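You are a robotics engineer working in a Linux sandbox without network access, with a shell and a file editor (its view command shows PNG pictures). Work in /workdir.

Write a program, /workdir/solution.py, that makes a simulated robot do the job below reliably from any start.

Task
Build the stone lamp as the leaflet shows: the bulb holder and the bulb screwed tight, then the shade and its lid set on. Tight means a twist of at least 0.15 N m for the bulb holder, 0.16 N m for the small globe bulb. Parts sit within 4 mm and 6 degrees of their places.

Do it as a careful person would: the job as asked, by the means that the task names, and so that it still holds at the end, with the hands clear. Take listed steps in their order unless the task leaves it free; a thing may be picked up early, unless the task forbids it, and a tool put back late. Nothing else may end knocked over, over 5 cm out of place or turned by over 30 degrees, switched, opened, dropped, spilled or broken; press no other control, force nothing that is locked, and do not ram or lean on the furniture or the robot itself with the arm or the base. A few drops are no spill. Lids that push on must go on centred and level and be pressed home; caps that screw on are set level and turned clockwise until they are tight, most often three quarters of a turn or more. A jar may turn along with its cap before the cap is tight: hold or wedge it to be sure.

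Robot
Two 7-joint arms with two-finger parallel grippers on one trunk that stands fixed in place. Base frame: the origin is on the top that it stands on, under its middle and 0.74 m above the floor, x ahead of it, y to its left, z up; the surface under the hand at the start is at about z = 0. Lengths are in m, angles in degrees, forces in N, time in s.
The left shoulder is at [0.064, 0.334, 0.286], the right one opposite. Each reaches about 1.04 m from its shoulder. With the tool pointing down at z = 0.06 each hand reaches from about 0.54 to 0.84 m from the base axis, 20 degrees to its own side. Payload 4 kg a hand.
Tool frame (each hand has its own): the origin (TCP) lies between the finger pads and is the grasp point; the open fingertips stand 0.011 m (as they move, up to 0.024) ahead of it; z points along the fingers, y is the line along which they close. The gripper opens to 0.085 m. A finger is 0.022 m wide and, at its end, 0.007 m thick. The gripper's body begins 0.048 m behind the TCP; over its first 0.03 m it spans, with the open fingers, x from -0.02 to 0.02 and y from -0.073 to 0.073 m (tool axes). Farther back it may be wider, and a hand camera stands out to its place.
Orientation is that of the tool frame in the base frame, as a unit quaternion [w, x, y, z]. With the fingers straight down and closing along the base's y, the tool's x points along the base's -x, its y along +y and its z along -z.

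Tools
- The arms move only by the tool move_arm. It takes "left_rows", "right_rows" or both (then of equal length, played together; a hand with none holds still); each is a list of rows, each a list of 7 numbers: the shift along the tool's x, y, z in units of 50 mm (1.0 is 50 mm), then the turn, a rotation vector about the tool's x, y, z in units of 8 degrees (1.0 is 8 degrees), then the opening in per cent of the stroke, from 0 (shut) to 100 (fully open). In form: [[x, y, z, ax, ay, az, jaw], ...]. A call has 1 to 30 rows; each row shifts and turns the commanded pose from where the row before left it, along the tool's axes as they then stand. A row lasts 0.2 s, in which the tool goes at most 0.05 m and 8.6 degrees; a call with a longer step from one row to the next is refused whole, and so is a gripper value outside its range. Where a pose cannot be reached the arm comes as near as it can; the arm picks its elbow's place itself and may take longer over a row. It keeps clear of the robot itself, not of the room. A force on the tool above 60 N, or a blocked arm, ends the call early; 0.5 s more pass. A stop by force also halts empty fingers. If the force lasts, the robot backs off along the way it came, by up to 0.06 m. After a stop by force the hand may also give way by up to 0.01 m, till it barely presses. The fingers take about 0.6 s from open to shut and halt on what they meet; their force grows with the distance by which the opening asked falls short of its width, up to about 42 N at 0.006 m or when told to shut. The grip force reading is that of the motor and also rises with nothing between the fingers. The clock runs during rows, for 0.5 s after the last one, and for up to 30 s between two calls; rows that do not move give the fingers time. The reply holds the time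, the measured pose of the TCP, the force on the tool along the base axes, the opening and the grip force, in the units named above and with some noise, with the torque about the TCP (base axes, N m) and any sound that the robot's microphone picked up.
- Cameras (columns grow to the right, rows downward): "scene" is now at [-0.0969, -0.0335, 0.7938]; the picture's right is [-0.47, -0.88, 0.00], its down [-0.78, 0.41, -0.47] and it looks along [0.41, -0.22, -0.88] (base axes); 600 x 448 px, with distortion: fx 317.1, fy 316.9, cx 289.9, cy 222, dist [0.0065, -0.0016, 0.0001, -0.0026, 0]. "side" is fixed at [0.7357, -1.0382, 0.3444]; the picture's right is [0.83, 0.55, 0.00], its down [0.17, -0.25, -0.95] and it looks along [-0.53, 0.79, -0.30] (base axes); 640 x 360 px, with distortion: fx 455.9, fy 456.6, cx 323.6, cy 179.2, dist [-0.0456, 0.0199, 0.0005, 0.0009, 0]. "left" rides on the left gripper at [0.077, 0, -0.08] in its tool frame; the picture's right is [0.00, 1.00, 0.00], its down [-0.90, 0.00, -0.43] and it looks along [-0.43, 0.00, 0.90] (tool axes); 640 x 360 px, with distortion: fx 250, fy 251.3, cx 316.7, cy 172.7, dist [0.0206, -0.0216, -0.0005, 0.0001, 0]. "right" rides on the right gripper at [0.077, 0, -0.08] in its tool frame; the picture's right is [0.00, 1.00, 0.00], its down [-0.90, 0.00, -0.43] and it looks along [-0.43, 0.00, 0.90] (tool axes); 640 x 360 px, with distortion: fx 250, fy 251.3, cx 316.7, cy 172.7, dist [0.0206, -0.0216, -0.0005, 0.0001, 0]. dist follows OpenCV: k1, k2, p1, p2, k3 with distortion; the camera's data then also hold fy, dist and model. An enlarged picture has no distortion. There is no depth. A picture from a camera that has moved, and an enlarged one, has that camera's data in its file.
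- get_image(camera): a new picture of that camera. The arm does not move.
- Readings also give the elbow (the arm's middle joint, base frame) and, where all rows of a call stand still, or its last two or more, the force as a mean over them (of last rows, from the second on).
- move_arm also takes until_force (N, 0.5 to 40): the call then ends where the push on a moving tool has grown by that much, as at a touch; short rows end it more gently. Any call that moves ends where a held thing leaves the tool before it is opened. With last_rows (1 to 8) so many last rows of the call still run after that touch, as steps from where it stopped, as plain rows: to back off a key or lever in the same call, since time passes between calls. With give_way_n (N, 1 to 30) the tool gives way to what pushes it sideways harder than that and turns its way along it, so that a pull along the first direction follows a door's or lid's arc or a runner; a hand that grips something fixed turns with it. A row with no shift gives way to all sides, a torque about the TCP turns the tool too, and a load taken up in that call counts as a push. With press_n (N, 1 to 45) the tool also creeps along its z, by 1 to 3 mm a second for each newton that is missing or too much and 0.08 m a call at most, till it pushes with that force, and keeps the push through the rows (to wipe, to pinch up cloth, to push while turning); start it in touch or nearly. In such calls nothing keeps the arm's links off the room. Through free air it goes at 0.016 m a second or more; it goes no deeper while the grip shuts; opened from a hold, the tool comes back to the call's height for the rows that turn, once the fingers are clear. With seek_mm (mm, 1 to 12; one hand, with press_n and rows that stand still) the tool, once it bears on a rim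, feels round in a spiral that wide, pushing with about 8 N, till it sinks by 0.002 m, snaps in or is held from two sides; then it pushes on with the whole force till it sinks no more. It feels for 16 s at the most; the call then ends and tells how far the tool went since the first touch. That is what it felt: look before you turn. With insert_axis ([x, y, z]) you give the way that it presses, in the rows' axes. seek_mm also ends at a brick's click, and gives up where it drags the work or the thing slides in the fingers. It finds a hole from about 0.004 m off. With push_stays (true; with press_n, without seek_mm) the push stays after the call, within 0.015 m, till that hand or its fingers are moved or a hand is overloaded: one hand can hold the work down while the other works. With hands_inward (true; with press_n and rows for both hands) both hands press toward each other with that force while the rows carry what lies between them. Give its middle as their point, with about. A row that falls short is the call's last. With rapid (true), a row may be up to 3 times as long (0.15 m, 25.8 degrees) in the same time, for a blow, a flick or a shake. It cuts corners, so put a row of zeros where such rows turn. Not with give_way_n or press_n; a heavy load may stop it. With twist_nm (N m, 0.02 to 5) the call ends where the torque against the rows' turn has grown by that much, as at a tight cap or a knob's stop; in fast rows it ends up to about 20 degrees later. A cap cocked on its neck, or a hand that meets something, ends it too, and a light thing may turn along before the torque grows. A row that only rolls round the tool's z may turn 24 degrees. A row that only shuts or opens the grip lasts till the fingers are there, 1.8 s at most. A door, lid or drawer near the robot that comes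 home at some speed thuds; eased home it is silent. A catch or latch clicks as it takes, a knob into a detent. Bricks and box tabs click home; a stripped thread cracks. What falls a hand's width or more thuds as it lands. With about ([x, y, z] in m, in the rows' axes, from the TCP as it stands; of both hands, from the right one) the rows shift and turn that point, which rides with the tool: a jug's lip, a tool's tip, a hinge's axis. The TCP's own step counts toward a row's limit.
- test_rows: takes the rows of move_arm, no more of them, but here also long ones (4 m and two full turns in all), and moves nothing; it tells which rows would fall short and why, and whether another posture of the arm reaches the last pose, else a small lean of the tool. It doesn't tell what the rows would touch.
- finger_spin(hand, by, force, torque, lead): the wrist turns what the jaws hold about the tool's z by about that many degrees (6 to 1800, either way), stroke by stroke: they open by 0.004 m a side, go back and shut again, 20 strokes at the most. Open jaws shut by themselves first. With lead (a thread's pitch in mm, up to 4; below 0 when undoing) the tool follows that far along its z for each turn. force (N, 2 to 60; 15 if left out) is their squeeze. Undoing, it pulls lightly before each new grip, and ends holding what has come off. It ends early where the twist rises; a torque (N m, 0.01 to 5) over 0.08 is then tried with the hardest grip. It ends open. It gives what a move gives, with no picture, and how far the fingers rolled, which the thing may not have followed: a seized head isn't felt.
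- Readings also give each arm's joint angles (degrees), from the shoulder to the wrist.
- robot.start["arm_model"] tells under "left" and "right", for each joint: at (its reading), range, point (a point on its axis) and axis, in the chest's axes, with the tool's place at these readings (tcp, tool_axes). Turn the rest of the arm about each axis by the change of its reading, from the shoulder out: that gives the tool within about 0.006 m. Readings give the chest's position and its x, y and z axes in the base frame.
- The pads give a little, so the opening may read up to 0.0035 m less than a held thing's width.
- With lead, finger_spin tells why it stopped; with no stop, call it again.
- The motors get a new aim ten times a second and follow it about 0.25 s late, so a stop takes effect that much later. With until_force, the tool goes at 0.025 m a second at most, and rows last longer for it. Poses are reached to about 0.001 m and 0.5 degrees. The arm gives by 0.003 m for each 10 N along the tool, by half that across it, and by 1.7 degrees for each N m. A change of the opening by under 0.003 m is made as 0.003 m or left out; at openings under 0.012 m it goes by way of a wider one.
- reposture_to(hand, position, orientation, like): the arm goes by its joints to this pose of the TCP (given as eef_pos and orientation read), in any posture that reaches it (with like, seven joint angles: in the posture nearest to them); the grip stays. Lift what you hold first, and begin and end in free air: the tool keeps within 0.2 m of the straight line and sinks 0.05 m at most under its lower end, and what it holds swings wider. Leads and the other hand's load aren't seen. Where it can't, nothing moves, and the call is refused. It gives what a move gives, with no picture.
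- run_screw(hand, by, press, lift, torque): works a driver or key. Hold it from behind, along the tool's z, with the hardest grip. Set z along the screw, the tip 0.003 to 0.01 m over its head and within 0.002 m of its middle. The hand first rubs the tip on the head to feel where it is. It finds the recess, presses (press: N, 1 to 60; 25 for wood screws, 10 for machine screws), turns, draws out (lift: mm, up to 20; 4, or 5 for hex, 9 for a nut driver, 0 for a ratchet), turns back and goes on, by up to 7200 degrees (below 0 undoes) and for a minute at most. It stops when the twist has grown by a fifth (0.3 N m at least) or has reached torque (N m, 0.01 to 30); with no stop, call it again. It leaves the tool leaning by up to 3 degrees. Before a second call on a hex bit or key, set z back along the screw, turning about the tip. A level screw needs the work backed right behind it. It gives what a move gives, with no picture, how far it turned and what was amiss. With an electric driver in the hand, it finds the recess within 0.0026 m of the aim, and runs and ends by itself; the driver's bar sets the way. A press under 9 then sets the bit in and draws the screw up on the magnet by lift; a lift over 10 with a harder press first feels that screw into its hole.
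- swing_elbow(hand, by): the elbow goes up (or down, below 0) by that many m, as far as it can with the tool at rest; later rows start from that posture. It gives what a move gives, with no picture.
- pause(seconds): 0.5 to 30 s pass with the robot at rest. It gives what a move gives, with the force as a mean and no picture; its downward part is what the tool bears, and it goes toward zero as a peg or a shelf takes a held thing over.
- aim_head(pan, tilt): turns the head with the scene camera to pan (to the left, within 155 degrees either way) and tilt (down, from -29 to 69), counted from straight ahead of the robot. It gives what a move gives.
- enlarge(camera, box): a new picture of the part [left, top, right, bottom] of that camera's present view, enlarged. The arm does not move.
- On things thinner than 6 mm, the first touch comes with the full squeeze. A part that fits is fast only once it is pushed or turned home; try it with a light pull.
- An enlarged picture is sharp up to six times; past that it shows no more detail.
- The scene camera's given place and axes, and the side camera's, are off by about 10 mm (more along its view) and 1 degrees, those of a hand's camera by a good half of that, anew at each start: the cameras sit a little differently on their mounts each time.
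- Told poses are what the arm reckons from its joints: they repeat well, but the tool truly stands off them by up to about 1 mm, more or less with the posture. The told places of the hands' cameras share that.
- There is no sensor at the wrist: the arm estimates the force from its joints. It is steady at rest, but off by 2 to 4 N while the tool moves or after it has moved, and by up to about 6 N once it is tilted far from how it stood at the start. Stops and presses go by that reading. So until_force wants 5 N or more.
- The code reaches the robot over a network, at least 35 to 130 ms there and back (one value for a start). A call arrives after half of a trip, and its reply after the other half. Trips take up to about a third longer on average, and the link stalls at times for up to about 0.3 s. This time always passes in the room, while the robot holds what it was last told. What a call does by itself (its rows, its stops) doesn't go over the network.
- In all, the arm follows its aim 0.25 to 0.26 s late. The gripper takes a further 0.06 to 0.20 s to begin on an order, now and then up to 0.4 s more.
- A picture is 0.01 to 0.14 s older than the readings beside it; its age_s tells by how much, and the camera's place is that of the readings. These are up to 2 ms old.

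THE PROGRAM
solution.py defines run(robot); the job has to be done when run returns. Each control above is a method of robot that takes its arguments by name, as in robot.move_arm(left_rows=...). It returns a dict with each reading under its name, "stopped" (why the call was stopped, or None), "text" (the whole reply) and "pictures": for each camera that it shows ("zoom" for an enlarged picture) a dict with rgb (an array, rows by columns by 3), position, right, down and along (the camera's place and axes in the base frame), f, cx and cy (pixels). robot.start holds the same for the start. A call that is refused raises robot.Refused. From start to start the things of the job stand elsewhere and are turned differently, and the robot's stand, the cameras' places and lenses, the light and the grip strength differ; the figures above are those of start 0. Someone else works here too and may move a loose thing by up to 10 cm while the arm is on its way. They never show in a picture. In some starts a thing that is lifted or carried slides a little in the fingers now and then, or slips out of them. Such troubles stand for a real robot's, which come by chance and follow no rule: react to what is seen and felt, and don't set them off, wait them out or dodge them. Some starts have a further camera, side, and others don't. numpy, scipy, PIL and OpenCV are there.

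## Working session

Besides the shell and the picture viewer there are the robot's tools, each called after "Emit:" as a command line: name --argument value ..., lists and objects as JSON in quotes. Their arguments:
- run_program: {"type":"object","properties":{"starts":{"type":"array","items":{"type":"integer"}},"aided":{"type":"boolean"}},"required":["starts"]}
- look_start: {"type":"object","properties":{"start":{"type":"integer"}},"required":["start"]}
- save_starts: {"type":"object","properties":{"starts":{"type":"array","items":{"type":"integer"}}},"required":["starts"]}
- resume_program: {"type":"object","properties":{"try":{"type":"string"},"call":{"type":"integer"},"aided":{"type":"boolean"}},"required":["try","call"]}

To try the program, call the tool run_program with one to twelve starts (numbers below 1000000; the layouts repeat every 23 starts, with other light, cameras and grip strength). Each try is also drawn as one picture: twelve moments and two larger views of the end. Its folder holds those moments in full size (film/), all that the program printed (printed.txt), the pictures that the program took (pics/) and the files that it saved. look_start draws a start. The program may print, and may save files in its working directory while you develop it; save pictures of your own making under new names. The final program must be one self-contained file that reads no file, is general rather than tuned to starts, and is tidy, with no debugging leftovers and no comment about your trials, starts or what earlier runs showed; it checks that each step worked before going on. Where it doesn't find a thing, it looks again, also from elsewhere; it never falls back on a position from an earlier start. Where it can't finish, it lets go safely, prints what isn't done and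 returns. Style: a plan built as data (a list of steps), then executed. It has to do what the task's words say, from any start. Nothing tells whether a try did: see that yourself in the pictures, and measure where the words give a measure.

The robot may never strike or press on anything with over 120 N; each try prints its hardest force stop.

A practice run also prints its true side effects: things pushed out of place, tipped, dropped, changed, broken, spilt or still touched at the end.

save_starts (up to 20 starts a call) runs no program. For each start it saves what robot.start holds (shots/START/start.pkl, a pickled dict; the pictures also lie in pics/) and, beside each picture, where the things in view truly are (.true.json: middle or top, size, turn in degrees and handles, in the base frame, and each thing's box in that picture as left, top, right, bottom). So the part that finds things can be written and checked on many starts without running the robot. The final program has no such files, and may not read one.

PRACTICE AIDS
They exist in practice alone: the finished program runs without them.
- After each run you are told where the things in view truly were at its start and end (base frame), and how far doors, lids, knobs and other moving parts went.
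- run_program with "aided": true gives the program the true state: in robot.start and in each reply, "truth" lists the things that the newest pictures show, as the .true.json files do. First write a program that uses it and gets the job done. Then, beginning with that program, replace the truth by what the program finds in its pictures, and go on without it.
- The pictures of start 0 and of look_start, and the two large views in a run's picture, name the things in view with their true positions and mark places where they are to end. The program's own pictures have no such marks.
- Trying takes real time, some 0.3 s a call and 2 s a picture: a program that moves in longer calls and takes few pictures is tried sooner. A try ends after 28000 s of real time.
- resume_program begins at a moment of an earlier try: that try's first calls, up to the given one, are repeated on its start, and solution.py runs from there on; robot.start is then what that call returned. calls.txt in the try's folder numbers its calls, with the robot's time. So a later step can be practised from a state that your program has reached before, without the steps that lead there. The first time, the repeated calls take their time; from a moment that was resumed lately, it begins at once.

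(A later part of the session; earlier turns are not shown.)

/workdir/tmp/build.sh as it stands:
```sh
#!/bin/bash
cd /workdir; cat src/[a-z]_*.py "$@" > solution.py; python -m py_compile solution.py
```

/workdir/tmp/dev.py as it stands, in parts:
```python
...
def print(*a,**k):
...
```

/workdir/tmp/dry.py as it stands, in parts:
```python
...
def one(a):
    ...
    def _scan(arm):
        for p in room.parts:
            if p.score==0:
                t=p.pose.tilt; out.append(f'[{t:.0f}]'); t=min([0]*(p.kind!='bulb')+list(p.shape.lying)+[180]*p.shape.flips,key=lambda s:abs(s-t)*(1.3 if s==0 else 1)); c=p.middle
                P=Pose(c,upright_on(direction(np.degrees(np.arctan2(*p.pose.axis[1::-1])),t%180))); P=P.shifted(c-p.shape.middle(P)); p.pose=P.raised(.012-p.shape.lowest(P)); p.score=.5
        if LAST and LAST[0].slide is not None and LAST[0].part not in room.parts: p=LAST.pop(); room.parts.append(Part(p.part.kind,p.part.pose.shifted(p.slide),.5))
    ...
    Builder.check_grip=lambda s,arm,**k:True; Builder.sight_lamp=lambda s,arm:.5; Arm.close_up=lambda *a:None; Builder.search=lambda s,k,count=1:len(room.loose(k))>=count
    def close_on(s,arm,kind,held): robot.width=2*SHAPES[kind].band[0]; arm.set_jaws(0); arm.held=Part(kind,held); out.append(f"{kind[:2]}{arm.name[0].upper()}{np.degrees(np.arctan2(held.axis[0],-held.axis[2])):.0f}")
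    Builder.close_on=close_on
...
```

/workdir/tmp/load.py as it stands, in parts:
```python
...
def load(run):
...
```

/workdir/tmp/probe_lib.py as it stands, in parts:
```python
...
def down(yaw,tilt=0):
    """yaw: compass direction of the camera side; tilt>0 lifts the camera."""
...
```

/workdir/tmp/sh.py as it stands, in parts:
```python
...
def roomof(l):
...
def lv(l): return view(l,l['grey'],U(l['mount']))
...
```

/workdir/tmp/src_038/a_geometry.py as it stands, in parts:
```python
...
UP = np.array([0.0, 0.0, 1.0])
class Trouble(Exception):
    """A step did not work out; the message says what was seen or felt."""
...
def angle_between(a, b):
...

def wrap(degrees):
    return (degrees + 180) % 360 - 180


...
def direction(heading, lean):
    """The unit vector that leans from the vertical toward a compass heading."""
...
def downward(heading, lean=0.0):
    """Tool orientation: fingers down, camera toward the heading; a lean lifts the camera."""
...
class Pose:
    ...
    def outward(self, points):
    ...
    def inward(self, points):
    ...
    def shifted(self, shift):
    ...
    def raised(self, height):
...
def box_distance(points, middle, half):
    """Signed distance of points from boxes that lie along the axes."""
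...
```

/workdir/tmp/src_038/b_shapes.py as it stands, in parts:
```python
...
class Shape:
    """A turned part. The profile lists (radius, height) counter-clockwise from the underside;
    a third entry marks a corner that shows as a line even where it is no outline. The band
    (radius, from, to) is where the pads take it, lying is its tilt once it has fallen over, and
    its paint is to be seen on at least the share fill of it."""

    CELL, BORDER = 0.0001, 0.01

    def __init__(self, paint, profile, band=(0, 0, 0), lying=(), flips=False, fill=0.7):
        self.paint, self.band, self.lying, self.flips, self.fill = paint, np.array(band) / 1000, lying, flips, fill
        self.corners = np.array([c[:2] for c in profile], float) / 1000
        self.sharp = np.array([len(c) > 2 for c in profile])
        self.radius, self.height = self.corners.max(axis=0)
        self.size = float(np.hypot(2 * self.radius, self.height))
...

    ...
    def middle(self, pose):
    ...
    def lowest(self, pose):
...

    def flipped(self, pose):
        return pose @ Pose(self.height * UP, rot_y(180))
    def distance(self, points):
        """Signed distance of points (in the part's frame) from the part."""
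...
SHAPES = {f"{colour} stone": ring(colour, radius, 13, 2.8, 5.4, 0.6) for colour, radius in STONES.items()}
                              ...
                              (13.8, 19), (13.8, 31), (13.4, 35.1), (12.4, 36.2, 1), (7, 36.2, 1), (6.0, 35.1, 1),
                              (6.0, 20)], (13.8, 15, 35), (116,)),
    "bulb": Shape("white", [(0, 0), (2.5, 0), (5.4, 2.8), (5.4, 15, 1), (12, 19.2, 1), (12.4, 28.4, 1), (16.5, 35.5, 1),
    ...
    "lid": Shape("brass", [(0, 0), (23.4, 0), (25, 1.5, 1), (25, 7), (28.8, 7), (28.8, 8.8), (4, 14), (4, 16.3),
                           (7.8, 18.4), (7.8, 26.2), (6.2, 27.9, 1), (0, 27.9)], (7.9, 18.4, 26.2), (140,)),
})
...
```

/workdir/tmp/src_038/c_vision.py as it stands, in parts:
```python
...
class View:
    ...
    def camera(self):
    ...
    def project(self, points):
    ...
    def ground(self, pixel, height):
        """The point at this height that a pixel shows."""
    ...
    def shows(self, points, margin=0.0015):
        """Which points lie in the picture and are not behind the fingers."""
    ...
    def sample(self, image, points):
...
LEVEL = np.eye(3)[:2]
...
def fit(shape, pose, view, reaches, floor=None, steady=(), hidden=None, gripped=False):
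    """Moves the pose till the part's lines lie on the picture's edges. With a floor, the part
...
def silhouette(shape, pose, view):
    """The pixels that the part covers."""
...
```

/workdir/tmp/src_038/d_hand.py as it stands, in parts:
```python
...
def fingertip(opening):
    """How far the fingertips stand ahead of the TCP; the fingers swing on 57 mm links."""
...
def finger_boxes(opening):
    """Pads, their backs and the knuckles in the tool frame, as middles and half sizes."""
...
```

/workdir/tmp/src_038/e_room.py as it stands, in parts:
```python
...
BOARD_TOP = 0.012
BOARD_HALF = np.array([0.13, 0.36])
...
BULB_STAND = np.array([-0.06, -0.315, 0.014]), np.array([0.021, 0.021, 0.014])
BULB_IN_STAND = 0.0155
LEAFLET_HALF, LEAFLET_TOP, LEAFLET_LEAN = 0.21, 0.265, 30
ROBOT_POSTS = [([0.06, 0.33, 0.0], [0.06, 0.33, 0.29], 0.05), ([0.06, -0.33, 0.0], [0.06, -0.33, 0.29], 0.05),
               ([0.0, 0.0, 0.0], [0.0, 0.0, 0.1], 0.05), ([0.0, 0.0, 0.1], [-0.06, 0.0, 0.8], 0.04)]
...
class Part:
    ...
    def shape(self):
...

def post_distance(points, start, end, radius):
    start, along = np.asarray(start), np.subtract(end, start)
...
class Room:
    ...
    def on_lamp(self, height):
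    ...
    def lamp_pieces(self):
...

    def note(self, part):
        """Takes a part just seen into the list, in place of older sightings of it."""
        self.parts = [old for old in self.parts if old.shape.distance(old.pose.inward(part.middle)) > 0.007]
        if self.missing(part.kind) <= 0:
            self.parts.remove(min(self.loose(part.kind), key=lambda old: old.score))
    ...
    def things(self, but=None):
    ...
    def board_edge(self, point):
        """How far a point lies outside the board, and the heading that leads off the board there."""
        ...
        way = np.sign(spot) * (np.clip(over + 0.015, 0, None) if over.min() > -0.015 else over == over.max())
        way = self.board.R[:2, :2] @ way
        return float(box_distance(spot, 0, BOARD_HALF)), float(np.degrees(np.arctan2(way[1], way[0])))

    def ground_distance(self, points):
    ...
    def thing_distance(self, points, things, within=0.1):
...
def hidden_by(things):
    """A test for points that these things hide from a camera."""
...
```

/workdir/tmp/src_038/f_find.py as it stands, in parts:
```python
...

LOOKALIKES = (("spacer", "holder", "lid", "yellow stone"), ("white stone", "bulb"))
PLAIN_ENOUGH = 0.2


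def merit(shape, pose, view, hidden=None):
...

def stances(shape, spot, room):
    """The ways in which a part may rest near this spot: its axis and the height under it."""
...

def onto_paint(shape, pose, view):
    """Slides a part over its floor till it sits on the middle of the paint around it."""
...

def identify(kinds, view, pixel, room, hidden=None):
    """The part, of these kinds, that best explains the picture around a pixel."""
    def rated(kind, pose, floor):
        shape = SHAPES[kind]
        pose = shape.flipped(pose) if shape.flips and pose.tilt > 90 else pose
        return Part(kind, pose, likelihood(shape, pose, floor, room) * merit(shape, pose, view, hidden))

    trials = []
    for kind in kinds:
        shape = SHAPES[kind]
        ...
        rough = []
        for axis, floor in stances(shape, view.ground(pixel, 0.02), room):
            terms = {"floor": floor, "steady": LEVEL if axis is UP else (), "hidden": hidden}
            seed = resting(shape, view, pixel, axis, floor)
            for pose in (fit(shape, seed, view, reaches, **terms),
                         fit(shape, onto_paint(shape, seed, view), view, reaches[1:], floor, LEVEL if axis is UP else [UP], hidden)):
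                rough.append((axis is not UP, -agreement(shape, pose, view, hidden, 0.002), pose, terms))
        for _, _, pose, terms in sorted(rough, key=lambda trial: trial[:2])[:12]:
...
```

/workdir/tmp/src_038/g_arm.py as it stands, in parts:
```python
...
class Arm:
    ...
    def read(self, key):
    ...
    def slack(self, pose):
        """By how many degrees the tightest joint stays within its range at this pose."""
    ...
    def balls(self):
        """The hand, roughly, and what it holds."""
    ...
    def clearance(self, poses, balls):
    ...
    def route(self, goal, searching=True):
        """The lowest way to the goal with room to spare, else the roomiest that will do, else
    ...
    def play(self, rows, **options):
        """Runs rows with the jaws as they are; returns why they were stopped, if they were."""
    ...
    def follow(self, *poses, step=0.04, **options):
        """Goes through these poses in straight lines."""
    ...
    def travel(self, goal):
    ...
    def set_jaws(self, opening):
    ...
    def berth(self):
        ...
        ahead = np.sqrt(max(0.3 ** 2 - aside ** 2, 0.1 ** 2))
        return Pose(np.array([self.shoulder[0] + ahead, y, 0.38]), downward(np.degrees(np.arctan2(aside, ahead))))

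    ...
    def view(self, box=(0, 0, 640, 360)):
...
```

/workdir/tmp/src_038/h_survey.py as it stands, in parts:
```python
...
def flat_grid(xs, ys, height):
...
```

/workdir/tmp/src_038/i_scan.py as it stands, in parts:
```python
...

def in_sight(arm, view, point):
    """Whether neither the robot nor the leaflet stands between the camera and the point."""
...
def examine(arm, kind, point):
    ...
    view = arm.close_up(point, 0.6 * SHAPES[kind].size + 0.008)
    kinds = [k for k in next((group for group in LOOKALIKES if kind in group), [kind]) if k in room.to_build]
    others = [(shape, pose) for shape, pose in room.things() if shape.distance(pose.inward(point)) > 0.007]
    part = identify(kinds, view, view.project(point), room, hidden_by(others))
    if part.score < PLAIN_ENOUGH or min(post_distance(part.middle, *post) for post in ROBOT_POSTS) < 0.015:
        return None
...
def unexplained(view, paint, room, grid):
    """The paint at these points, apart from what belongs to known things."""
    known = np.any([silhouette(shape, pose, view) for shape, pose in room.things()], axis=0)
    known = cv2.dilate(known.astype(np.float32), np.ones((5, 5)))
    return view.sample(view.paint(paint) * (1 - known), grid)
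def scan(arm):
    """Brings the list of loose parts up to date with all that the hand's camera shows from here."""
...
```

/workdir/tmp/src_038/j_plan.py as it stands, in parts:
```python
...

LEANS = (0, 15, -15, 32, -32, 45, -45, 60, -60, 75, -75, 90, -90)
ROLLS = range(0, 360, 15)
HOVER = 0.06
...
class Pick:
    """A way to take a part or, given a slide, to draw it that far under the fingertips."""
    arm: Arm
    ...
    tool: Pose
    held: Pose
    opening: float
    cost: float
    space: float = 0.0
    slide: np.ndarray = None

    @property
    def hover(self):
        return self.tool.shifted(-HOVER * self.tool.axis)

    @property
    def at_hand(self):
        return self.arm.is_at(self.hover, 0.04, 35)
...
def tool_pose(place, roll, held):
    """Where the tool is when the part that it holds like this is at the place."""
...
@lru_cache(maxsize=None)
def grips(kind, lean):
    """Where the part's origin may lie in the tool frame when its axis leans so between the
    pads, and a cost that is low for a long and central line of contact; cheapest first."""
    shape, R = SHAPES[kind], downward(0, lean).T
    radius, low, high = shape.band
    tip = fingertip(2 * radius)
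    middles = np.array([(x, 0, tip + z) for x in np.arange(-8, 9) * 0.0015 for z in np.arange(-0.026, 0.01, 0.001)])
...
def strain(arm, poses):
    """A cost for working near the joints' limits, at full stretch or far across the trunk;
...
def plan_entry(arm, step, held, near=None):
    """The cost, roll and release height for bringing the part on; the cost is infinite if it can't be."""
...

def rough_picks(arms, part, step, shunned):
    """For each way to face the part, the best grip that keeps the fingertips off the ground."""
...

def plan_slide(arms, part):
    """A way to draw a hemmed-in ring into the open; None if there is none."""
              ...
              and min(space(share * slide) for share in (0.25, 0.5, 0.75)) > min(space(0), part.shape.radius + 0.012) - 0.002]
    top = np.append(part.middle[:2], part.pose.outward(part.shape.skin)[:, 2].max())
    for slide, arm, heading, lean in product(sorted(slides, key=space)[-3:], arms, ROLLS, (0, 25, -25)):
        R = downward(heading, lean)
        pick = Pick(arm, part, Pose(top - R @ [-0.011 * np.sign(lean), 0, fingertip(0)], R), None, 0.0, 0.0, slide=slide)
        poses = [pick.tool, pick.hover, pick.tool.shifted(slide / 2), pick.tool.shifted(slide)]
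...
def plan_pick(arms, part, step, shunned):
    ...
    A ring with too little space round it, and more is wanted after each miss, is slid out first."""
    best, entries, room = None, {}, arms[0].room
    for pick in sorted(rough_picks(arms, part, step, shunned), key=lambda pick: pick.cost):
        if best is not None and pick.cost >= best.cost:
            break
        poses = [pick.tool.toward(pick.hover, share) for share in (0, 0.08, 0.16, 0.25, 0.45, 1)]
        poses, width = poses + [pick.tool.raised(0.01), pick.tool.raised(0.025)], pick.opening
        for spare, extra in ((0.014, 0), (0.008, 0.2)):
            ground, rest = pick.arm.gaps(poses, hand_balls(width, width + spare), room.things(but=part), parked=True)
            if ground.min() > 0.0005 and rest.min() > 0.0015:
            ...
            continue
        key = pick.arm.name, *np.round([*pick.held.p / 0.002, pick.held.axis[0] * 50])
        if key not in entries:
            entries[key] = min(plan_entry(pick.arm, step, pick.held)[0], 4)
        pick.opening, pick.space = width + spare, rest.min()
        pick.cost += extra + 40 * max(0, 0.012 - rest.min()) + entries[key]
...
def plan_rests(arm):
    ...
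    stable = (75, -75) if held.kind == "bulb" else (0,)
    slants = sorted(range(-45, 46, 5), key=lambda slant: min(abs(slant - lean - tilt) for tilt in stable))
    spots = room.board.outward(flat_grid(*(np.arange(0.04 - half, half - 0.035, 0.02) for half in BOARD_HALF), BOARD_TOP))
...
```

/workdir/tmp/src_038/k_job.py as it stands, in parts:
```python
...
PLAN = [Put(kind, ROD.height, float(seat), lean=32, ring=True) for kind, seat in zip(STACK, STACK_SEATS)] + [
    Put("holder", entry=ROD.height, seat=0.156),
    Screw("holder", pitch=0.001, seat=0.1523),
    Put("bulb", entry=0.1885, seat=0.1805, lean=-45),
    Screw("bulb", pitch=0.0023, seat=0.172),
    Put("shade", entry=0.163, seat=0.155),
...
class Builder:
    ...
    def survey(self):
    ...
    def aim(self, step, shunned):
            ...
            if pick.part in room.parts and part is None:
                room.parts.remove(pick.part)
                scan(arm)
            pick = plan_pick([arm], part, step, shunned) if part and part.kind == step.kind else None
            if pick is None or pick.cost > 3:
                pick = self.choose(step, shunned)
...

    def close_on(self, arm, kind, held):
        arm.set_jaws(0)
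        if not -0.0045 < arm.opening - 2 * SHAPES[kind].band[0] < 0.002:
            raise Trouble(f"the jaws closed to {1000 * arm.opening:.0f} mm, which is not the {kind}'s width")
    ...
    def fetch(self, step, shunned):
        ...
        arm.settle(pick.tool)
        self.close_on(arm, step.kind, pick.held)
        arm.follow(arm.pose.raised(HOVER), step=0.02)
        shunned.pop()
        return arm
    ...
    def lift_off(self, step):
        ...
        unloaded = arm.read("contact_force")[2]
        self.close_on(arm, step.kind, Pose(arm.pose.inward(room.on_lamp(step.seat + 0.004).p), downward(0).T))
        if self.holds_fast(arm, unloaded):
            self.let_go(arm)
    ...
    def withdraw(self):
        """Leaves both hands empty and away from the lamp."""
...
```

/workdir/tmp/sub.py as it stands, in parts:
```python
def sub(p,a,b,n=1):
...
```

View /workdir/tmp/b.png

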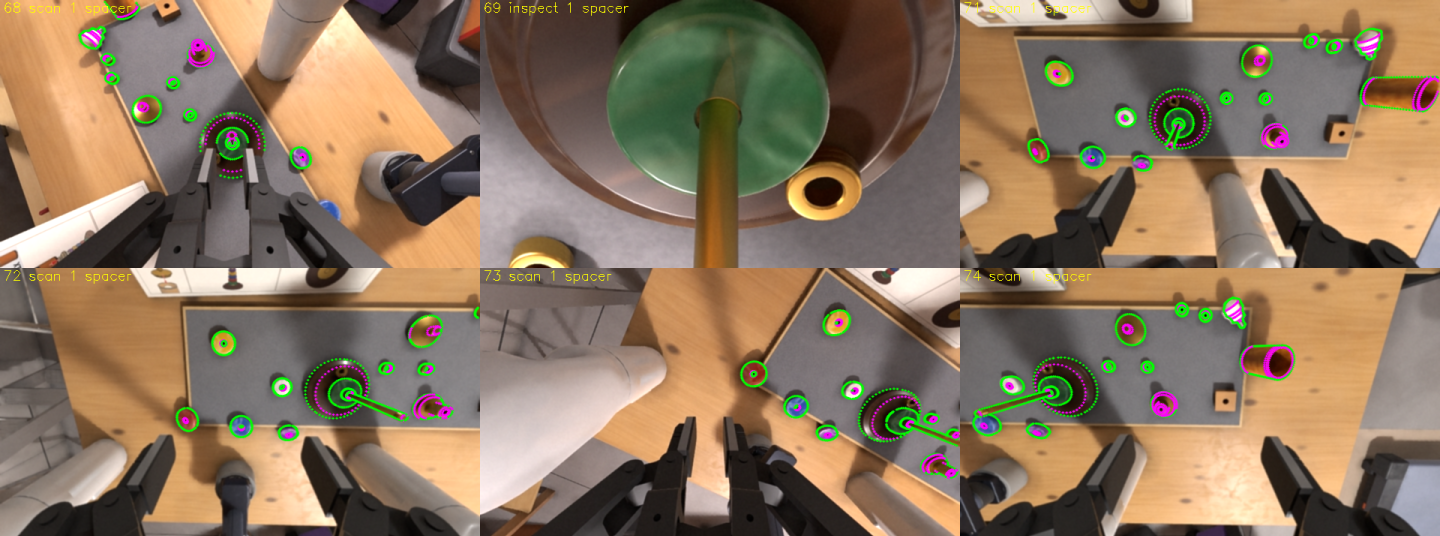

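```bash
cd /workdir && python tmp/sh.py 038_start71 4 72 73r 75 77r 123r 124 125 126; cat tmp/t1.py | head -40; cat tmp/t46.py
```

```text
import sys,time; sys.path.insert(0,'tmp')
from load import load,img
for f in ('a_geometry','b_shapes','c_vision','d_hand','e_room','f_find','g_arm','h_survey','i_scan','j_plan','k_job'): exec(open(f'src/{f}.py').read())
def things(l):
    T=l['truth']; return T['things'] if isinstance(T,dict) else T
def kind(n): return {'brass spacer':'spacer','bulb holder':'holder','small globe bulb':'bulb','amber lamp shade':'shade','brass shade lid':'lid','lamp base':'base'}.get(n,n.replace(' disc',''))
def toolpose(l):
    h=l['cam']; q=l['st'][h+'_orientation']; return Pose(np.array(l['st'][h+'_eef_pos']),Rotation.from_quat([*q[1:],q[0]]).as_matrix())
def view(l,grey,mount=None):
    p=dict(l['pic']); p['rgb']=img(l)[...,::-1]
    if l['cam']=='scene': return View(p,grey)
    return View(p,grey,mount,toolpose(l),l['st'][l['cam']+'_opening'])
def greyof(L,h):
    l=[l for l in L if l['tag']=='tile' and l['cam']==h]
    px=np.vstack([img(k)[::4,::4,::-1].reshape(-1,3) for k in l]).astype(float)
    lg=np.log(px+6); m=(np.abs(lg[:,0]-lg[:,2])<.2)&(px[:,1]>55)&(px[:,1]<150)
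    return np.median(px[m],0)
def draw(v,shape,pose,im=None,col=None):
    im=np.clip(v.rgb[...,::-1]*1.2,0,255).astype('u1').copy() if im is None else im
    P,A,O=shape.lines(pose.inward(v.camera.p),shape.radius/10); P=pose.outward(P); s=v.shows(P)
    for q,o in zip(v.project(P)[s],O[s]): cv2.circle(im,(int(round(q[0]*16)),int(round(q[1]*16))),20,col or ((0,255,0) if o else (255,0,255)),-1,cv2.LINE_AA,4)
    return im
def sheet(ims,cols,out='tmp/a.png'):
    while len(ims)%cols: ims.append(ims[0]*0)
    cv2.imwrite(out,np.vstack([np.hstack(ims[i:i+cols]) for i in range(0,len(ims),cols)]))
import pickle
def U(x): return None if x is None else Pose(*x)
def state(run,name='state.pkl'):
    S=pickle.load(open(f'{run}/{name}','rb')); room=Room(); room.board,room.leaflet,room.lamp=U(S['board']),U(S['leaflet']),U(S['lamp'])
    room.built=S['built']; room.parts=[Part(k,U(p),s) for k,p,s in S['parts']]
    arms=[Arm(None,S['readings'],room,n) for n in ('left','right')]; arms[0].other,arms[1].other=arms[::-1]
    for a in arms: a.mount=U(S['arms'][a.name]['mount']); a.grey=S['arms'][a.name]['grey']
    return room,{a.name:a for a in arms}
def av(l,arms): return view(l,arms[l['cam']].grey,arms[l['cam']].mount)
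def sq(im,n): 
    s=n/max(im.shape[:2]); o=np.zeros((n,n,3),'u1'); r=cv2.resize(im,None,fx=s,fy=s,interpolation=cv2.INTER_AREA)[:n,:n]; o[:r.shape[0],:r.shape[1]]=r; return o
def suggest(shape,obs,reach=.001,name=''):
    """obs: list of (pose, view, hidden). prints per-corner corrections"""
    n=len(shape.corners); A=[];B=[];W=[]
    for pose,v,hid in obs:
exec(open('tmp/sh.py').read().split("if __name__")[0])
import glob,multiprocessing as mp,collections
def one(r):
    L=load(r); out=[]; rng=np.random.default_rng(0); seen=collections.Counter()
    for i,l in enumerate(L):
        if l['by'][0]!='examine' or not l['truth']: continue
        v=lv(l); room=roomof(l); px=np.array(l['shape'][1::-1])/2
        T=[t for t in things(l) if kind(t['name']) in SHAPES and t['centre'][2]<.06 and v.camera.inward(np.array(t['centre']))[2]>0]
        if not T: continue
        t=min(T,key=lambda t:np.linalg.norm(v.project(np.array(t['centre']))-px)); c=np.array(t['centre']); k=kind(t['name']); sh=SHAPES[k]; z=v.camera.inward(c)[2]
        if np.linalg.norm(v.project(c)-px)*z/v.f>.02 or not v.shows(c): continue
        if np.hypot(*(c-room.lamp.p)[:2])<.02: continue
        plain=t['tilt'] in(0,180) and k in STACK; seen[plain]+=1
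        if plain and seen[plain]%4: continue
        kinds=[q for q in next((g for g in LOOKALIKES if k in g),[k]) if q in room.to_build]
        if k not in kinds: continue
        others=[(s,p) for s,p in room.things() if s.distance(p.inward(c))>.007]
        a=rng.uniform(0,6.28); seed=v.project(c)+np.array([np.cos(a),np.sin(a)])*rng.uniform(.05,.25)*sh.size*v.f/z
        t0=time.time(); p=identify(kinds,v,seed,room,hidden_by(others)); t0=time.time()-t0
        dt=abs(p.pose.tilt-t['tilt']); dt=min(dt,abs(180-p.pose.tilt-t['tilt'])) if sh.flips else dt
        ok=p.kind==k and np.linalg.norm(p.middle-c)<(.007 if k in('bulb','shade') else .005) and dt<12
        out.append((k if k not in STACK else k[-6:].strip()+('' if plain else '/'),'ok' if ok and p.score>PLAIN_ENOUGH else 'none' if p.score<=PLAIN_ENOUGH else 'WRONG',t0,f"{r[5:]} {i} {k} z{z:.2f} got {p.kind} {p.score:.2f} d{1e3*np.linalg.norm(p.middle-c):.0f} tilt {p.pose.tilt:.0f}/{t['tilt']}"))
    return out
with mp.Pool(2) as P: R=sum(P.map(one,sorted(glob.glob('runs/03[24]_start*'))),[])
for k in sorted({r[0] for r in R}): print(k,dict(collections.Counter(r[1] for r in R if r[0]==k)),f"{np.mean([r[2] for r in R if r[0]==k]):.1f}s")
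if len(sys.argv)>1:
    for r in R:
        if r[1]=='WRONG': print(r[3])
```

View /workdir/tmp/a.png

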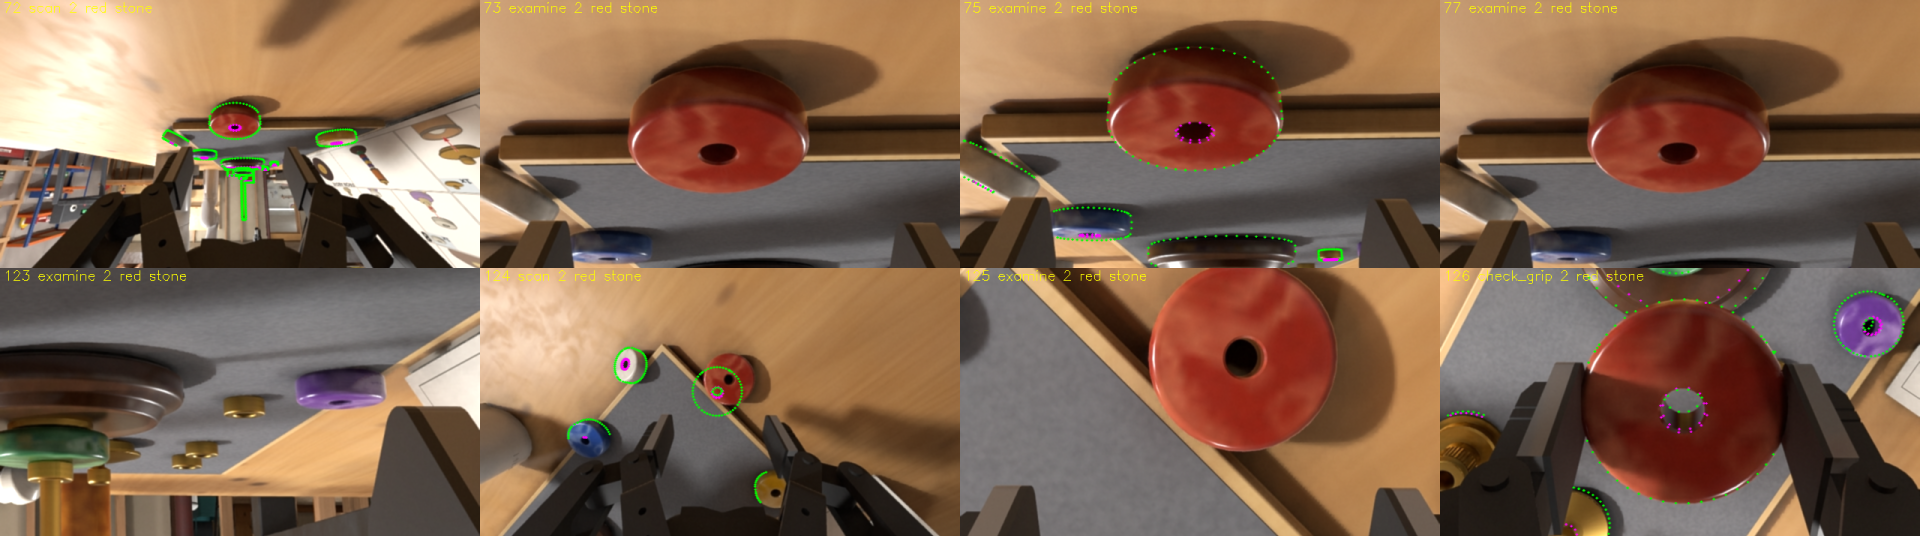

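```bash
cd /workdir && cat tmp/sub.py; python - <<'E'
exec(open('tmp/sub.py').read())
# shapes: a rim band for parts that lie head down
sub('src/b_shapes.py','''    (radius, from, to) is where the pads take it, lying is its tilt once it has fallen over, and
    its paint is to be seen on at least the share fill of it."""''','''    (radius, from, to) is where the pads take it, or the rim if it lies head down. Lying is its
    tilt once it has fallen over, and its paint is to be seen on at least the share fill of it."""''')
sub('src/b_shapes.py','''lying=(), flips=False, fill=0.7):
        self.paint, self.band, self.lying, self.flips, self.fill = paint, np.array(band) / 1000, lying, flips, fill
''','''lying=(), rim=(), flips=False, fill=0.7):
        self.paint, self.lying, self.flips, self.fill = paint, lying, flips, fill
        self.band, self.rim = (tuple(length / 1000 for length in lengths) for lengths in (band, rim))
''')
sub('src/b_shapes.py','(13.8, 15, 35), (116,)),','(13.8, 15, 35), (116,), rim=(29.2, 0, 3)),')
sub('src/b_shapes.py','(7.9, 18.4, 26.2), (140,)),','(7.9, 18.4, 26.2), (140, 180), rim=(28.8, 6.5, 9.3)),')
sub('src/b_shapes.py','''    def flipped(self, pose):''','''    def highest(self, pose):
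        return pose.outward(self.skin)[:, 2].max()

    def flipped(self, pose):''')
# room
sub('src/e_room.py','''ROBOT_POSTS =''','''LOOKALIKES = (("spacer", "holder", "lid", "yellow stone"), ("white stone", "bulb"))
ROBOT_POSTS =''')
sub('src/e_room.py','''def post_distance(''','''def lookalikes(kind):
    return next((group for group in LOOKALIKES if kind in group), (kind,))


def post_distance(''')
sub('src/e_room.py','''    def note(self, part):
        """Takes a part just seen into the list, in place of older sightings of it."""
        self.parts = [old for old in self.parts if old.shape.distance(old.pose.inward(part.middle)) > 0.007]
''','''    def apart_from(self, kind, point):
        """The loose parts that cannot be older sightings of such a part at this point."""
        return [part for part in self.parts
                if part.kind not in lookalikes(kind) or part.shape.distance(part.pose.inward(point)) > 0.007]

    def note(self, part):
        """Takes a part just seen into the list, in place of older sightings of it."""
        self.parts = self.apart_from(part.kind, part.middle)
''')
sub('src/e_room.py','''        way = self.board.R[:2, :2] @ way
        return float(box_distance(spot, 0, BOARD_HALF)), float(np.degrees(np.arctan2(way[1], way[0])))
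''','''        return float(box_distance(spot, 0, BOARD_HALF)), heading_of(self.board.R[:2, :2] @ way)
''')
sub('src/a_geometry.py','''def wrap(degrees):
    return (degrees + 180) % 360 - 180
''','''def heading_of(v):
    return float(np.degrees(np.arctan2(v[1], v[0])))
''')
sub('src/g_arm.py','downward(np.degrees(np.arctan2(aside, ahead))))','downward(heading_of([ahead, aside])))')
s=open('src/f_find.py').read()
a=s.index('def stances('); b=s.index('def onto_paint(')
s=s[:a]+'''def stances(shape, spot, room, others):
    """The ways in which a part may rest near this spot: its axis and the height under it. It
    stands or lies on the board, the table or another thing, or is propped on one of them."""
    outside, heading = room.board_edge(spot)
    floors = [BOARD_TOP] * (outside < 0.015) + [0.0] * (outside > -0.015)
    props = [(heading, 0.0)] * (-0.02 < outside < shape.radius + 0.015)
    for other, pose in others:
        aside = (spot - other.middle(pose))[:2]
        if np.linalg.norm(aside) < other.radius + shape.radius + 0.005 and other.highest(pose) < HIGHEST_PERCH:
            props += [(heading_of(aside), floor) for floor in floors]
            floors += [other.highest(pose)] * (other.radius > 1.5 * other.height)
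    if shape is SHAPES["bulb"] and np.linalg.norm(room.board.inward(spot)[:2] - BULB_STAND[0][:2]) < 0.04:
        yield UP, BULB_IN_STAND
    for floor in floors:
        yield UP, floor
        for tilt, around in product(shape.lying, range(0, 180 if shape.flips else 360, 30)):
            yield direction(around, tilt), floor
    for (heading, floor), tilt in product(props, (15, 30, 45)):
        yield direction(heading, tilt), floor


def likelihood(shape, pose, floor, room, others):
    """How believable it is that a part stays as it is: standing, lying or propped."""
    skin, footing = pose.outward(shape.skin), np.append(shape.middle(pose)[:2], floor)[None]
    skin = skin[skin[:, 2] > floor + 0.0045]
    gap = min(room.thing_distance(skin, others).min(), room.ground_distance(skin).min() if floor == 0 else 1)
    if gap < -0.005 or min(room.ground_distance(footing), room.thing_distance(footing, others)) > 0.004:
        return 0.6
    if pose.tilt < 1:
        return 1.0
    propped = gap < 0.003 and pose.tilt > 10
    return 0.9 if propped or any(abs(pose.tilt - tilt) < 12 for tilt in shape.lying) else 0.7


'''+s[b:]
s=s.replace('''LOOKALIKES = (("spacer", "holder", "lid", "yellow stone"), ("white stone", "bulb"))
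PLAIN_ENOUGH = 0.2
''','''PLAIN_ENOUGH = 0.2
HIGHEST_PERCH = 0.06
''')
s=s.replace('''def identify(kinds, view, pixel, room, hidden=None):
    """The part, of these kinds, that best explains the picture around a pixel."""
''','''def identify(kinds, view, spot, room, others):
    """The part, of these kinds, that best explains the picture around a spot among other things."""
''')
s=s.replace('likelihood(shape, pose, floor, room) *','likelihood(shape, pose, floor, room, others) *')
s=s.replace('''    trials = []
    for kind in kinds:''','''    trials, pixel, hidden = [], view.project(spot), hidden_by(others)
    for kind in kinds:''')
s=s.replace('stances(shape, view.ground(pixel, 0.02), room)','stances(shape, spot, room, others)')
s=s.replace('''            for pose in (fit(shape, seed, view, reaches, **terms),
                         fit(shape, onto_paint(shape, seed, view), view, reaches[1:], floor, LEVEL if axis is UP else [UP], hidden)):
''','''            centred, steady = onto_paint(shape, seed, view), LEVEL if axis is UP else [UP]
            for pose in (fit(shape, seed, view, reaches, **terms), fit(shape, centred, view, reaches[1:], floor, steady, hidden)):
''')
open('src/f_find.py','w').write(s)
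sub('src/i_scan.py','''    kinds = [k for k in next((group for group in LOOKALIKES if kind in group), [kind]) if k in room.to_build]
    others = [(shape, pose) for shape, pose in room.things() if shape.distance(pose.inward(point)) > 0.007]
    part = identify(kinds, view, view.project(point), room, hidden_by(others))
''','''    others = room.lamp_pieces() + [(part.shape, part.pose) for part in room.apart_from(kind, point)]
    part = identify([like for like in lookalikes(kind) if like in room.to_build], view, point, room, others)
''')
sub('src/i_scan.py','''    """The paint at these points, apart from what belongs to known things."""
    known = np.any([silhouette(shape, pose, view) for shape, pose in room.things()], axis=0)
''','''    """The paint at these points, apart from what may belong to known things."""
    known = np.any([silhouette(shape, pose, view) for shape, pose in room.things()
                    if shape.paint == paint or shape.paint not in DARK_PAINTS], axis=0)
''')
sub('src/i_scan.py','''def in_sight(''','''DARK_PAINTS = ("brown", "green", "red", "blue", "purple")


def in_sight(''')
sub('src/k_job.py','''                room.parts.remove(pick.part)
                scan(arm)
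''','''                room.parts.remove(pick.part)
                shunned.append(pick)
                scan(arm)
''')
E
grep -n "wrap(" src/*.py; cat > tmp/t48.py <<'E'
# false paint candidates on unmasked known things, over survey scans
exec(open('tmp/sh.py').read().split("if __name__")[0])
import glob,collections
C=collections.defaultdict(list)
for r in sorted(glob.glob('runs/03[678]_start*')):
    L=load(r); idx=[i for i,l in enumerate(L) if l['by'][0]=='scan' and len(l['room']['parts'])+len(l['room']['built'])>=15][::6]
    for i in idx:
        l=L[i]; v=lv(l); room=roomof(l); cell=.003
        grid=room.board.outward(flat_grid(*(np.arange(-h,h,cell) for h in BOARD_HALF+.05),.02)); far=np.linalg.norm(flat_grid(*[np.arange(-16,17)*cell]*2,0),axis=-1)
        seen=v.shows(grid)&(np.linalg.norm(grid-v.camera.p,axis=-1)<.7)
        dark=np.any([silhouette(s,p,v) for s,p in room.things() if s.paint in DARK_PAINTS],axis=0).astype('f4'); on=v.sample(dark,grid)>.5
        for k in ('spacer','red stone','white stone','bulb','purple stone','blue stone','green stone','shade'):
            sh=SHAPES[k]; kern=np.where(far<sh.radius,1/np.sum(far<sh.radius),0); halo=(far>sh.radius+.006)&(far<sh.radius+.016); kern-=(1 if sh.paint=='white' else .3)*halo/halo.sum()
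            sc=cv2.filter2D(unexplained(v,sh.paint,room,grid)*seen,-1,kern)*on*seen; C[k].append(sc.max())
for k,c in C.items(): c=np.array(c); print(k,len(c),(c>.25).mean().round(2),np.percentile(c,[50,90,100]).round(2))
E
python tmp/t48.py
```

```text
def sub(p,a,b,n=1):
    s=open(p).read(); assert s.count(a)>=1,(p,a); s=s.replace(a,b) if n==0 else s.replace(a,b,n); open(p,'w').write(s)
spacer 96 0.03 [0.   0.09 0.41]
red stone 96 0.0 [0.   0.   0.03]
white stone 96 0.22 [0.03 0.4  0.55]
bulb 96 0.24 [0.04 0.46 0.6 ]
purple stone 96 0.0 [0.   0.01 0.03]
blue stone 96 0.0 [0.   0.05 0.11]
green stone 96 0.0 [0.   0.   0.03]
shade 96 0.21 [0.08 0.39 0.76]
```

```bash
cd /workdir && python - <<'E'
exec(open('tmp/sub.py').read())
P='src/j_plan.py'
sub(P,'90, -90)','90, -90, 115, -115)')
sub(P,'''    """A way to take a part or, given a slide, to draw it that far under the fingertips."""''','''    """A way to take a part where it is so wide or, given a slide, to draw it that far under the fingertips."""''')
sub(P,'''    held: Pose
    opening: float
    cost: float
    space: float = 0.0
''','''    held: Pose = None
    width: float = 0.0
    opening: float = 0.0
    cost: float = 0.0
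    space: float = 0.0
''')
sub(P,'''def grips(kind, lean):
    """Where the part's origin may lie in the tool frame when its axis leans so between the
    pads, and a cost that is low for a long and central line of contact; cheapest first."""
    shape, R = SHAPES[kind], downward(0, lean).T
    radius, low, high = shape.band
''','''def grips(shape, band, lean):
    """Where the part's origin may lie in the tool frame when its axis leans so between the
    pads, and a cost that is low for a long and central line of contact; cheapest first."""
    (radius, low, high), R = band, downward(0, lean).T
''')
s=open(P).read()
a=s.index('def rough_picks('); b=s.index('def plan_slide(')
s=s[:a]+'''def fingertip_points(*openings):
    return np.vstack([middle + half * np.array(list(product((-1, 0, 1), (-1, 1), (1,))))
                      for opening in openings for middle, half in zip(*finger_boxes(opening)) if middle[2] + half[2] > 0])


def rough_picks(arms, part, band, step, shunned):
    """For each way to face the part, the best grip that keeps the fingertips off what it rests on."""
    shape, room, width = part.shape, arms[0].room, 2 * band[0]
    tips, floor = fingertip_points(width, width + 0.012), shape.lowest(part.pose)
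    perch = floor + 0.001 if floor > BOARD_TOP + 0.005 else 0.0
    places = [part.pose, shape.flipped(part.pose)] if shape.flips else [part.pose]
    for place, lean, roll in product(places, LEANS, ROLLS):
        R = place.R @ downward(roll, lean)
        slant = angle_between(R[:, 2], -UP)
        origins, costs = grips(shape, band, lean) if slant < 63 else ((), ())
        if not len(origins):
            continue
        spots = place.p + (tips - origins[:, None]) @ R.T
        free = np.flatnonzero(np.minimum(room.ground_distance(spots), spots[..., 2] - perch).min(axis=1) > 0.0012)
        if not len(free):
            continue
        held = Pose(origins[free[0]], downward(0, lean).T)
        tool = tool_pose(place, roll, held)
        cost = costs[free[0]] + 0.012 * abs(lean - step.lean) + 0.015 * max(0, slant - 33)
        for arm in arms:
            pick = Pick(arm, part, tool, held, width)
            pick.cost = cost + strain(arm, [tool, pick.hover, tool.raised(HOVER)]) + pick.effort
            pick.cost += sum(1.0 for old in shunned if old.arm is arm and old.tool.gap(tool)[0] < 0.03
                             and old.tool.gap(tool)[1] < 25)
            if pick.cost < np.inf:
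                yield pick


'''+s[b:]
open(P,'w').write(s)
sub(P,'''top = np.append(part.middle[:2], part.pose.outward(part.shape.skin)[:, 2].max())''','''top = np.append(part.middle[:2], part.shape.highest(part.pose))''')
sub(P,'''fingertip(0)], R), None, 0.0, 0.0, slide=slide)''','''fingertip(0)], R), slide=slide)''')
sub(P,'''    best, entries, room = None, {}, arms[0].room
    for pick in sorted(rough_picks(arms, part, step, shunned), key=lambda pick: pick.cost):
''','''    best, entries, room, shape = None, {}, arms[0].room, part.shape
    bands = [shape.band, shape.rim] if shape.rim and part.pose.tilt > 100 else [shape.band]
    around = [(other, pose) for other, pose in room.things(but=part) if other.highest(pose) > shape.lowest(part.pose) + 0.002]
    for pick in sorted((pick for band in bands for pick in rough_picks(arms, part, band, step, shunned)),
                       key=lambda pick: pick.cost):
''')
sub(P,'''        poses, width = poses + [pick.tool.raised(0.01), pick.tool.raised(0.025)], pick.opening
''','''        poses, width = poses + [pick.tool.raised(0.01), pick.tool.raised(0.025)], pick.width
''')
sub(P,'width + spare), room.things(but=part), parked=True)','width + spare), around, parked=True)')
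sub(P,'''        key = pick.arm.name, *np.round''','''        key = pick.arm.name, width, *np.round''')
sub(P,'''            entries[key] = min(plan_entry(pick.arm, step, pick.held)[0], 4)
''','''            entries[key] = 4 if pick.by_rim else min(plan_entry(pick.arm, step, pick.held)[0], 4)
''')
sub(P,'''    @property
    def at_hand(self):''','''    @property
    def by_rim(self):
        return self.width > 2 * self.part.shape.band[0]

    @property
    def at_hand(self):''')
sub(P,'range(-45, 46, 5)','range(-55, 56, 5)')
K='src/k_job.py'
sub(K,'''    def close_on(self, arm, kind, held):
        arm.set_jaws(0)
        if not -0.0045 < arm.opening - 2 * SHAPES[kind].band[0] < 0.002:''','''    def close_on(self, arm, kind, held, width):
        arm.set_jaws(0)
        if not -0.0045 < arm.opening - width < 0.002:''')
sub(K,'''        self.close_on(arm, step.kind, pick.held)
        arm.follow(arm.pose.raised(HOVER), step=0.02)
''','''        self.close_on(arm, step.kind, pick.held, pick.width)
        arm.follow(arm.pose.raised(HOVER), step=0.02)
        if pick.by_rim:
            raise Trouble(f"the {step.kind} lay head down and had to be turned over first")
''')
sub(K,'''        self.close_on(arm, step.kind, Pose(arm.pose.inward(room.on_lamp(step.seat + 0.004).p), downward(0).T))
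''','''        held = Pose(arm.pose.inward(room.on_lamp(step.seat + 0.004).p), downward(0).T)
        self.close_on(arm, step.kind, held, 2 * SHAPES[step.kind].band[0])
''')
sub('tmp/dry.py',"def close_on(s,arm,kind,held): robot.width=2*SHAPES[kind].band[0];","def close_on(s,arm,kind,held,width): robot.width=width;")
sub('tmp/dry.py',"list(p.shape.lying)+[180]*p.shape.flips,key=lambda s:abs(s-t)*(1.3 if s==0 else 1))","list(p.shape.lying)+[180]*p.shape.flips,key=lambda s:abs(s-t)*(1.3 if s==0 and p.kind not in('lid','holder') else .8 if s==0 else 1))")
sub('tmp/t46.py',"p=identify(kinds,v,seed,room,hidden_by(others))","p=identify(kinds,v,v.ground(seed,.02),room,others)")
sub('tmp/t46.py',"others=[(s,p) for s,p in room.things() if s.distance(p.inward(c))>.007]","others=room.lamp_pieces()+[(q.shape,q.pose) for q in room.apart_from(k,c)]")
E
python tmp/dry.py 100 0 1 2 3 4 5 6 7 8 9 10 11 | cut -c1-420
```

```text
0 b0.38,-0.25 12s r583 hoR-75 buR-45 shR-60 liR115 lid on: the lid lay head down and had to be turned over first. [60] liL0
1 b0.28,0.25 8s r209 hoL-90 bulb on: no hand can get at the bulb. STOP put the bulb on: the bulb is nowhere to be seen
2 b0.28,0.25 12s r669 hoR-90 <3,0s> buR-75 shR60 liR115 lid on: the lid lay head down and had to be turned over first. [60] liL0
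3 b0.28,0.05 29s r674 hoL-90 holder on: the holder lay head down and had to be turned over first. [45] hoR0 buR-75 shL-60 liR-115 lid on: the lid lay head down and had to be turned over first. [60] liL0
4 b0.28,0.25 9s r553 hoL-90 buL-32 shR60 liL115 lid on: the lid lay head down and had to be turned over first. [60] liL0
5 b0.38,-0.25 13s r669 hoR-90 holder on: the holder lay head down and had to be turned over first. [45] hoL0 buR-45 shR45 liL-115 lid on: the lid lay head down and had to be turned over first. [60] liR0
6 b0.28,0 16s r677 hoL75 buR-45 shL60 liR115 lid on: the lid lay head down and had to be turned over first. [60] liL0
7 b0.28,-0.25 14s r668 hoR75 holder on: the holder lay head down and had to be turned over first. [20] hoL0 buR-45 shR-60 liR115 lid on: the lid lay head down and had to be turned over first. <5,0s> [60] liR0
8 b0.28,-0.25 9s r628 hoL-90 buR-45 shL-60 liR-115 lid on: the lid lay head down and had to be turned over first. <8,0s> [60] liR0
9 b0.28,0.25 11s r608 hoR90 buL-45 shL-60 liL115 lid on: the lid lay head down and had to be turned over first. [60] liL0
10 b0.38,-0.25 15s r668 hoR-115 holder on: the right hand cannot bring the holder on as it holds it. [60] hoL0 buR-75 shR45 liR90 lid on: the lid lay head down and had to be turned over first. [35] liL0
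11 b0.28,-0.25 12s r713 hoL-90 <5,0s> <5,0s> buR-45 shL60 liR-115 lid on: the lid lay head down and had to be turned over first. <8,0s> [60] liR0
```

```bash
cd /workdir && time python tmp/t46.py x
```

```text
multiprocessing.pool.RemoteTraceback: 
"""
Traceback (most recent call last):
  File "/workdir/tmp/t46.py", line 19, in one
    t0=time.time(); p=identify(kinds,v,v.ground(seed,.02),room,others); t0=time.time()-t0
                      ~~~~~~~~^^^^^^^^^^^^^^^^^^^^^^^^^^^^^^^^^^^^^^^^
  File "<string>", line 79, in identify
  File "<string>", line 23, in stances
TypeError: can't multiply sequence by non-int of type 'numpy.bool'
"""

The above exception was the direct cause of the following exception:

Traceback (most recent call last):
  File "/workdir/tmp/t46.py", line 24, in <module>
    with mp.Pool(2) as P: R=sum(P.map(one,sorted(glob.glob('runs/03[24]_start*'))),[])
                                ~~~~~^^^^^^^^^^^^^^^^^^^^^^^^^^^^^^^^^^^^^^^^^^^^^
TypeError: can't multiply sequence by non-int of type 'numpy.bool'

real	0m12.694s
user	0m24.032s
sys	0m0.179s
```

```bash
cd /workdir && python - <<'E'
exec(open('tmp/sub.py').read())
P='src/f_find.py'
sub(P,'''    props = [(heading, 0.0)] * (-0.02 < outside < shape.radius + 0.015)
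''','''    props = [(heading, 0.0)] if -0.02 < outside < shape.radius + 0.015 else []
''')
sub(P,'''            floors += [other.highest(pose)] * (other.radius > 1.5 * other.height)
''','''            floors += [other.highest(pose)] if other.radius > 1.5 * other.height else []
''')
E
time python tmp/t46.py x
```

```text
bulb {'WRONG': 2, 'ok': 34} 1.4s
holder {'ok': 25} 1.7s
lid {'ok': 25, 'WRONG': 1} 1.5s
shade {'ok': 148, 'none': 94} 1.1s
spacer {'ok': 41} 2.2s
spacer/ {'ok': 16, 'WRONG': 4} 2.8s
stone {'ok': 36} 0.9s
stone/ {'ok': 35} 1.2s
032_start16 45 bulb z0.47 got bulb 0.34 d12 tilt 43/75
032_start16 75 spacer z0.17 got spacer 0.48 d1 tilt 43/90
032_start16 136 bulb z0.17 got bulb 0.25 d20 tilt 68/75
032_start17 58 lid z0.44 got lid 0.57 d8 tilt 0/0
032_start17 93 spacer z0.18 got spacer 0.54 d6 tilt 33/37
032_start17 153 spacer z0.18 got spacer 0.52 d6 tilt 33/37
032_start17 155 spacer z0.21 got spacer 0.46 d6 tilt 21/37
real	5m14.618s
user	10m13.361s
sys	0m2.225s
```

```bash
cd /workdir && cat > tmp/x10.py <<'E'

# practice harness: drops each part once near the lamp or over another part
_lu=Builder.line_up
DROPPED=set(); RNG=[None]
def line_up(self, arm, step):
    r=_lu(self, arm, step); room=self.room
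    if id(step) in DROPPED: return r
    DROPPED.add(id(step)); rng=RNG[0]; here=arm.pose@arm.held.pose
    for _ in range(30):
        if rng.random()<NEAR_LAMP:
            to=room.lamp.p+rng.uniform(.028,.075)*direction(heading_of(here.p-room.lamp.p)+rng.uniform(-70,70),90); what='lamp'
        else:
            o=room.parts[rng.integers(len(room.parts))]; to=o.middle+rng.uniform(0,o.shape.radius+.005)*direction(rng.uniform(0,360),90); what=o.kind
            if room.board_edge(to)[0]>-.03: continue
        goal=arm.pose.shifted((to-here.p)*[1,1,0])
        if arm.slack(goal)>2 and arm.clearance([goal],arm.balls())>.008 and arm.route(goal,False): break
    else: return r
    arm.travel(goal); kind=arm.held.kind; arm.held=None; arm.set_jaws(arm.opening+.012); arm.play([np.zeros(6)]*5)
    raise Trouble(f'TEST drop over {what} r={1e3*np.linalg.norm((to-room.lamp.p)[:2]):.0f}')
Builder.line_up=line_up
def run(robot):
    b=Builder(robot); RNG[0]=np.random.default_rng(int(abs(robot.start['left_eef_pos'][0]+robot.start['pictures']['left']['f'])*1e4))
    try:
        b.survey()
        for k,st in enumerate(PLAN):
            if k not in STEPS:
                continue
            (b.put if isinstance(st,Put) else b.screw)(st); print('Done',st)
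    except Trouble as e: print('Stopped',st,e)
    finally: b.withdraw()
E
printf 'NEAR_LAMP=.75\nSTEPS=range(7)\n' > tmp/x10a.py; tail -n 8 tmp/dev.py; tmp/build.sh tmp/dev.py tmp/x10a.py tmp/x10.py
mkdir -p tmp/old && sed -e "s#src/{f}#tmp/src_038/{f}#" tmp/t1.py > tmp/old/t1.py && sed -e "s#tmp/t1.py#tmp/old/t1.py#" tmp/sh.py > tmp/old/sh.py && sed -e "s#tmp/sh.py#tmp/old/sh.py#; s#p=identify(kinds,v,v.ground(seed,.02),room,others)#p=identify(kinds,v,seed,room,hidden_by(others))#; s#others=room.lamp_pieces().*#others=[(s,p) for s,p in room.things() if s.distance(p.inward(c))>.007]#" tmp/t46.py > tmp/old/t46.py && (nohup python tmp/old/t46.py x > tmp/old/out.txt 2>&1 &)
```

```text
    if not T: return ''
    x=min(T,key=lambda x:np.linalg.norm(np.array(x['centre'])-p))
    return f"err {mm((p-x['centre'])[:n])}"+('' if pose is None else f" tilt {pose.tilt:.0f}/{x.get('tilt')}")
_print=print
def print(*a,**k):
    if 'file' in k: return _print(*a,**k)
    dbg('##',len(LOG),*a)
    if not str(a[0]).startswith('Done'): _print(str(a[0])[:130])
```

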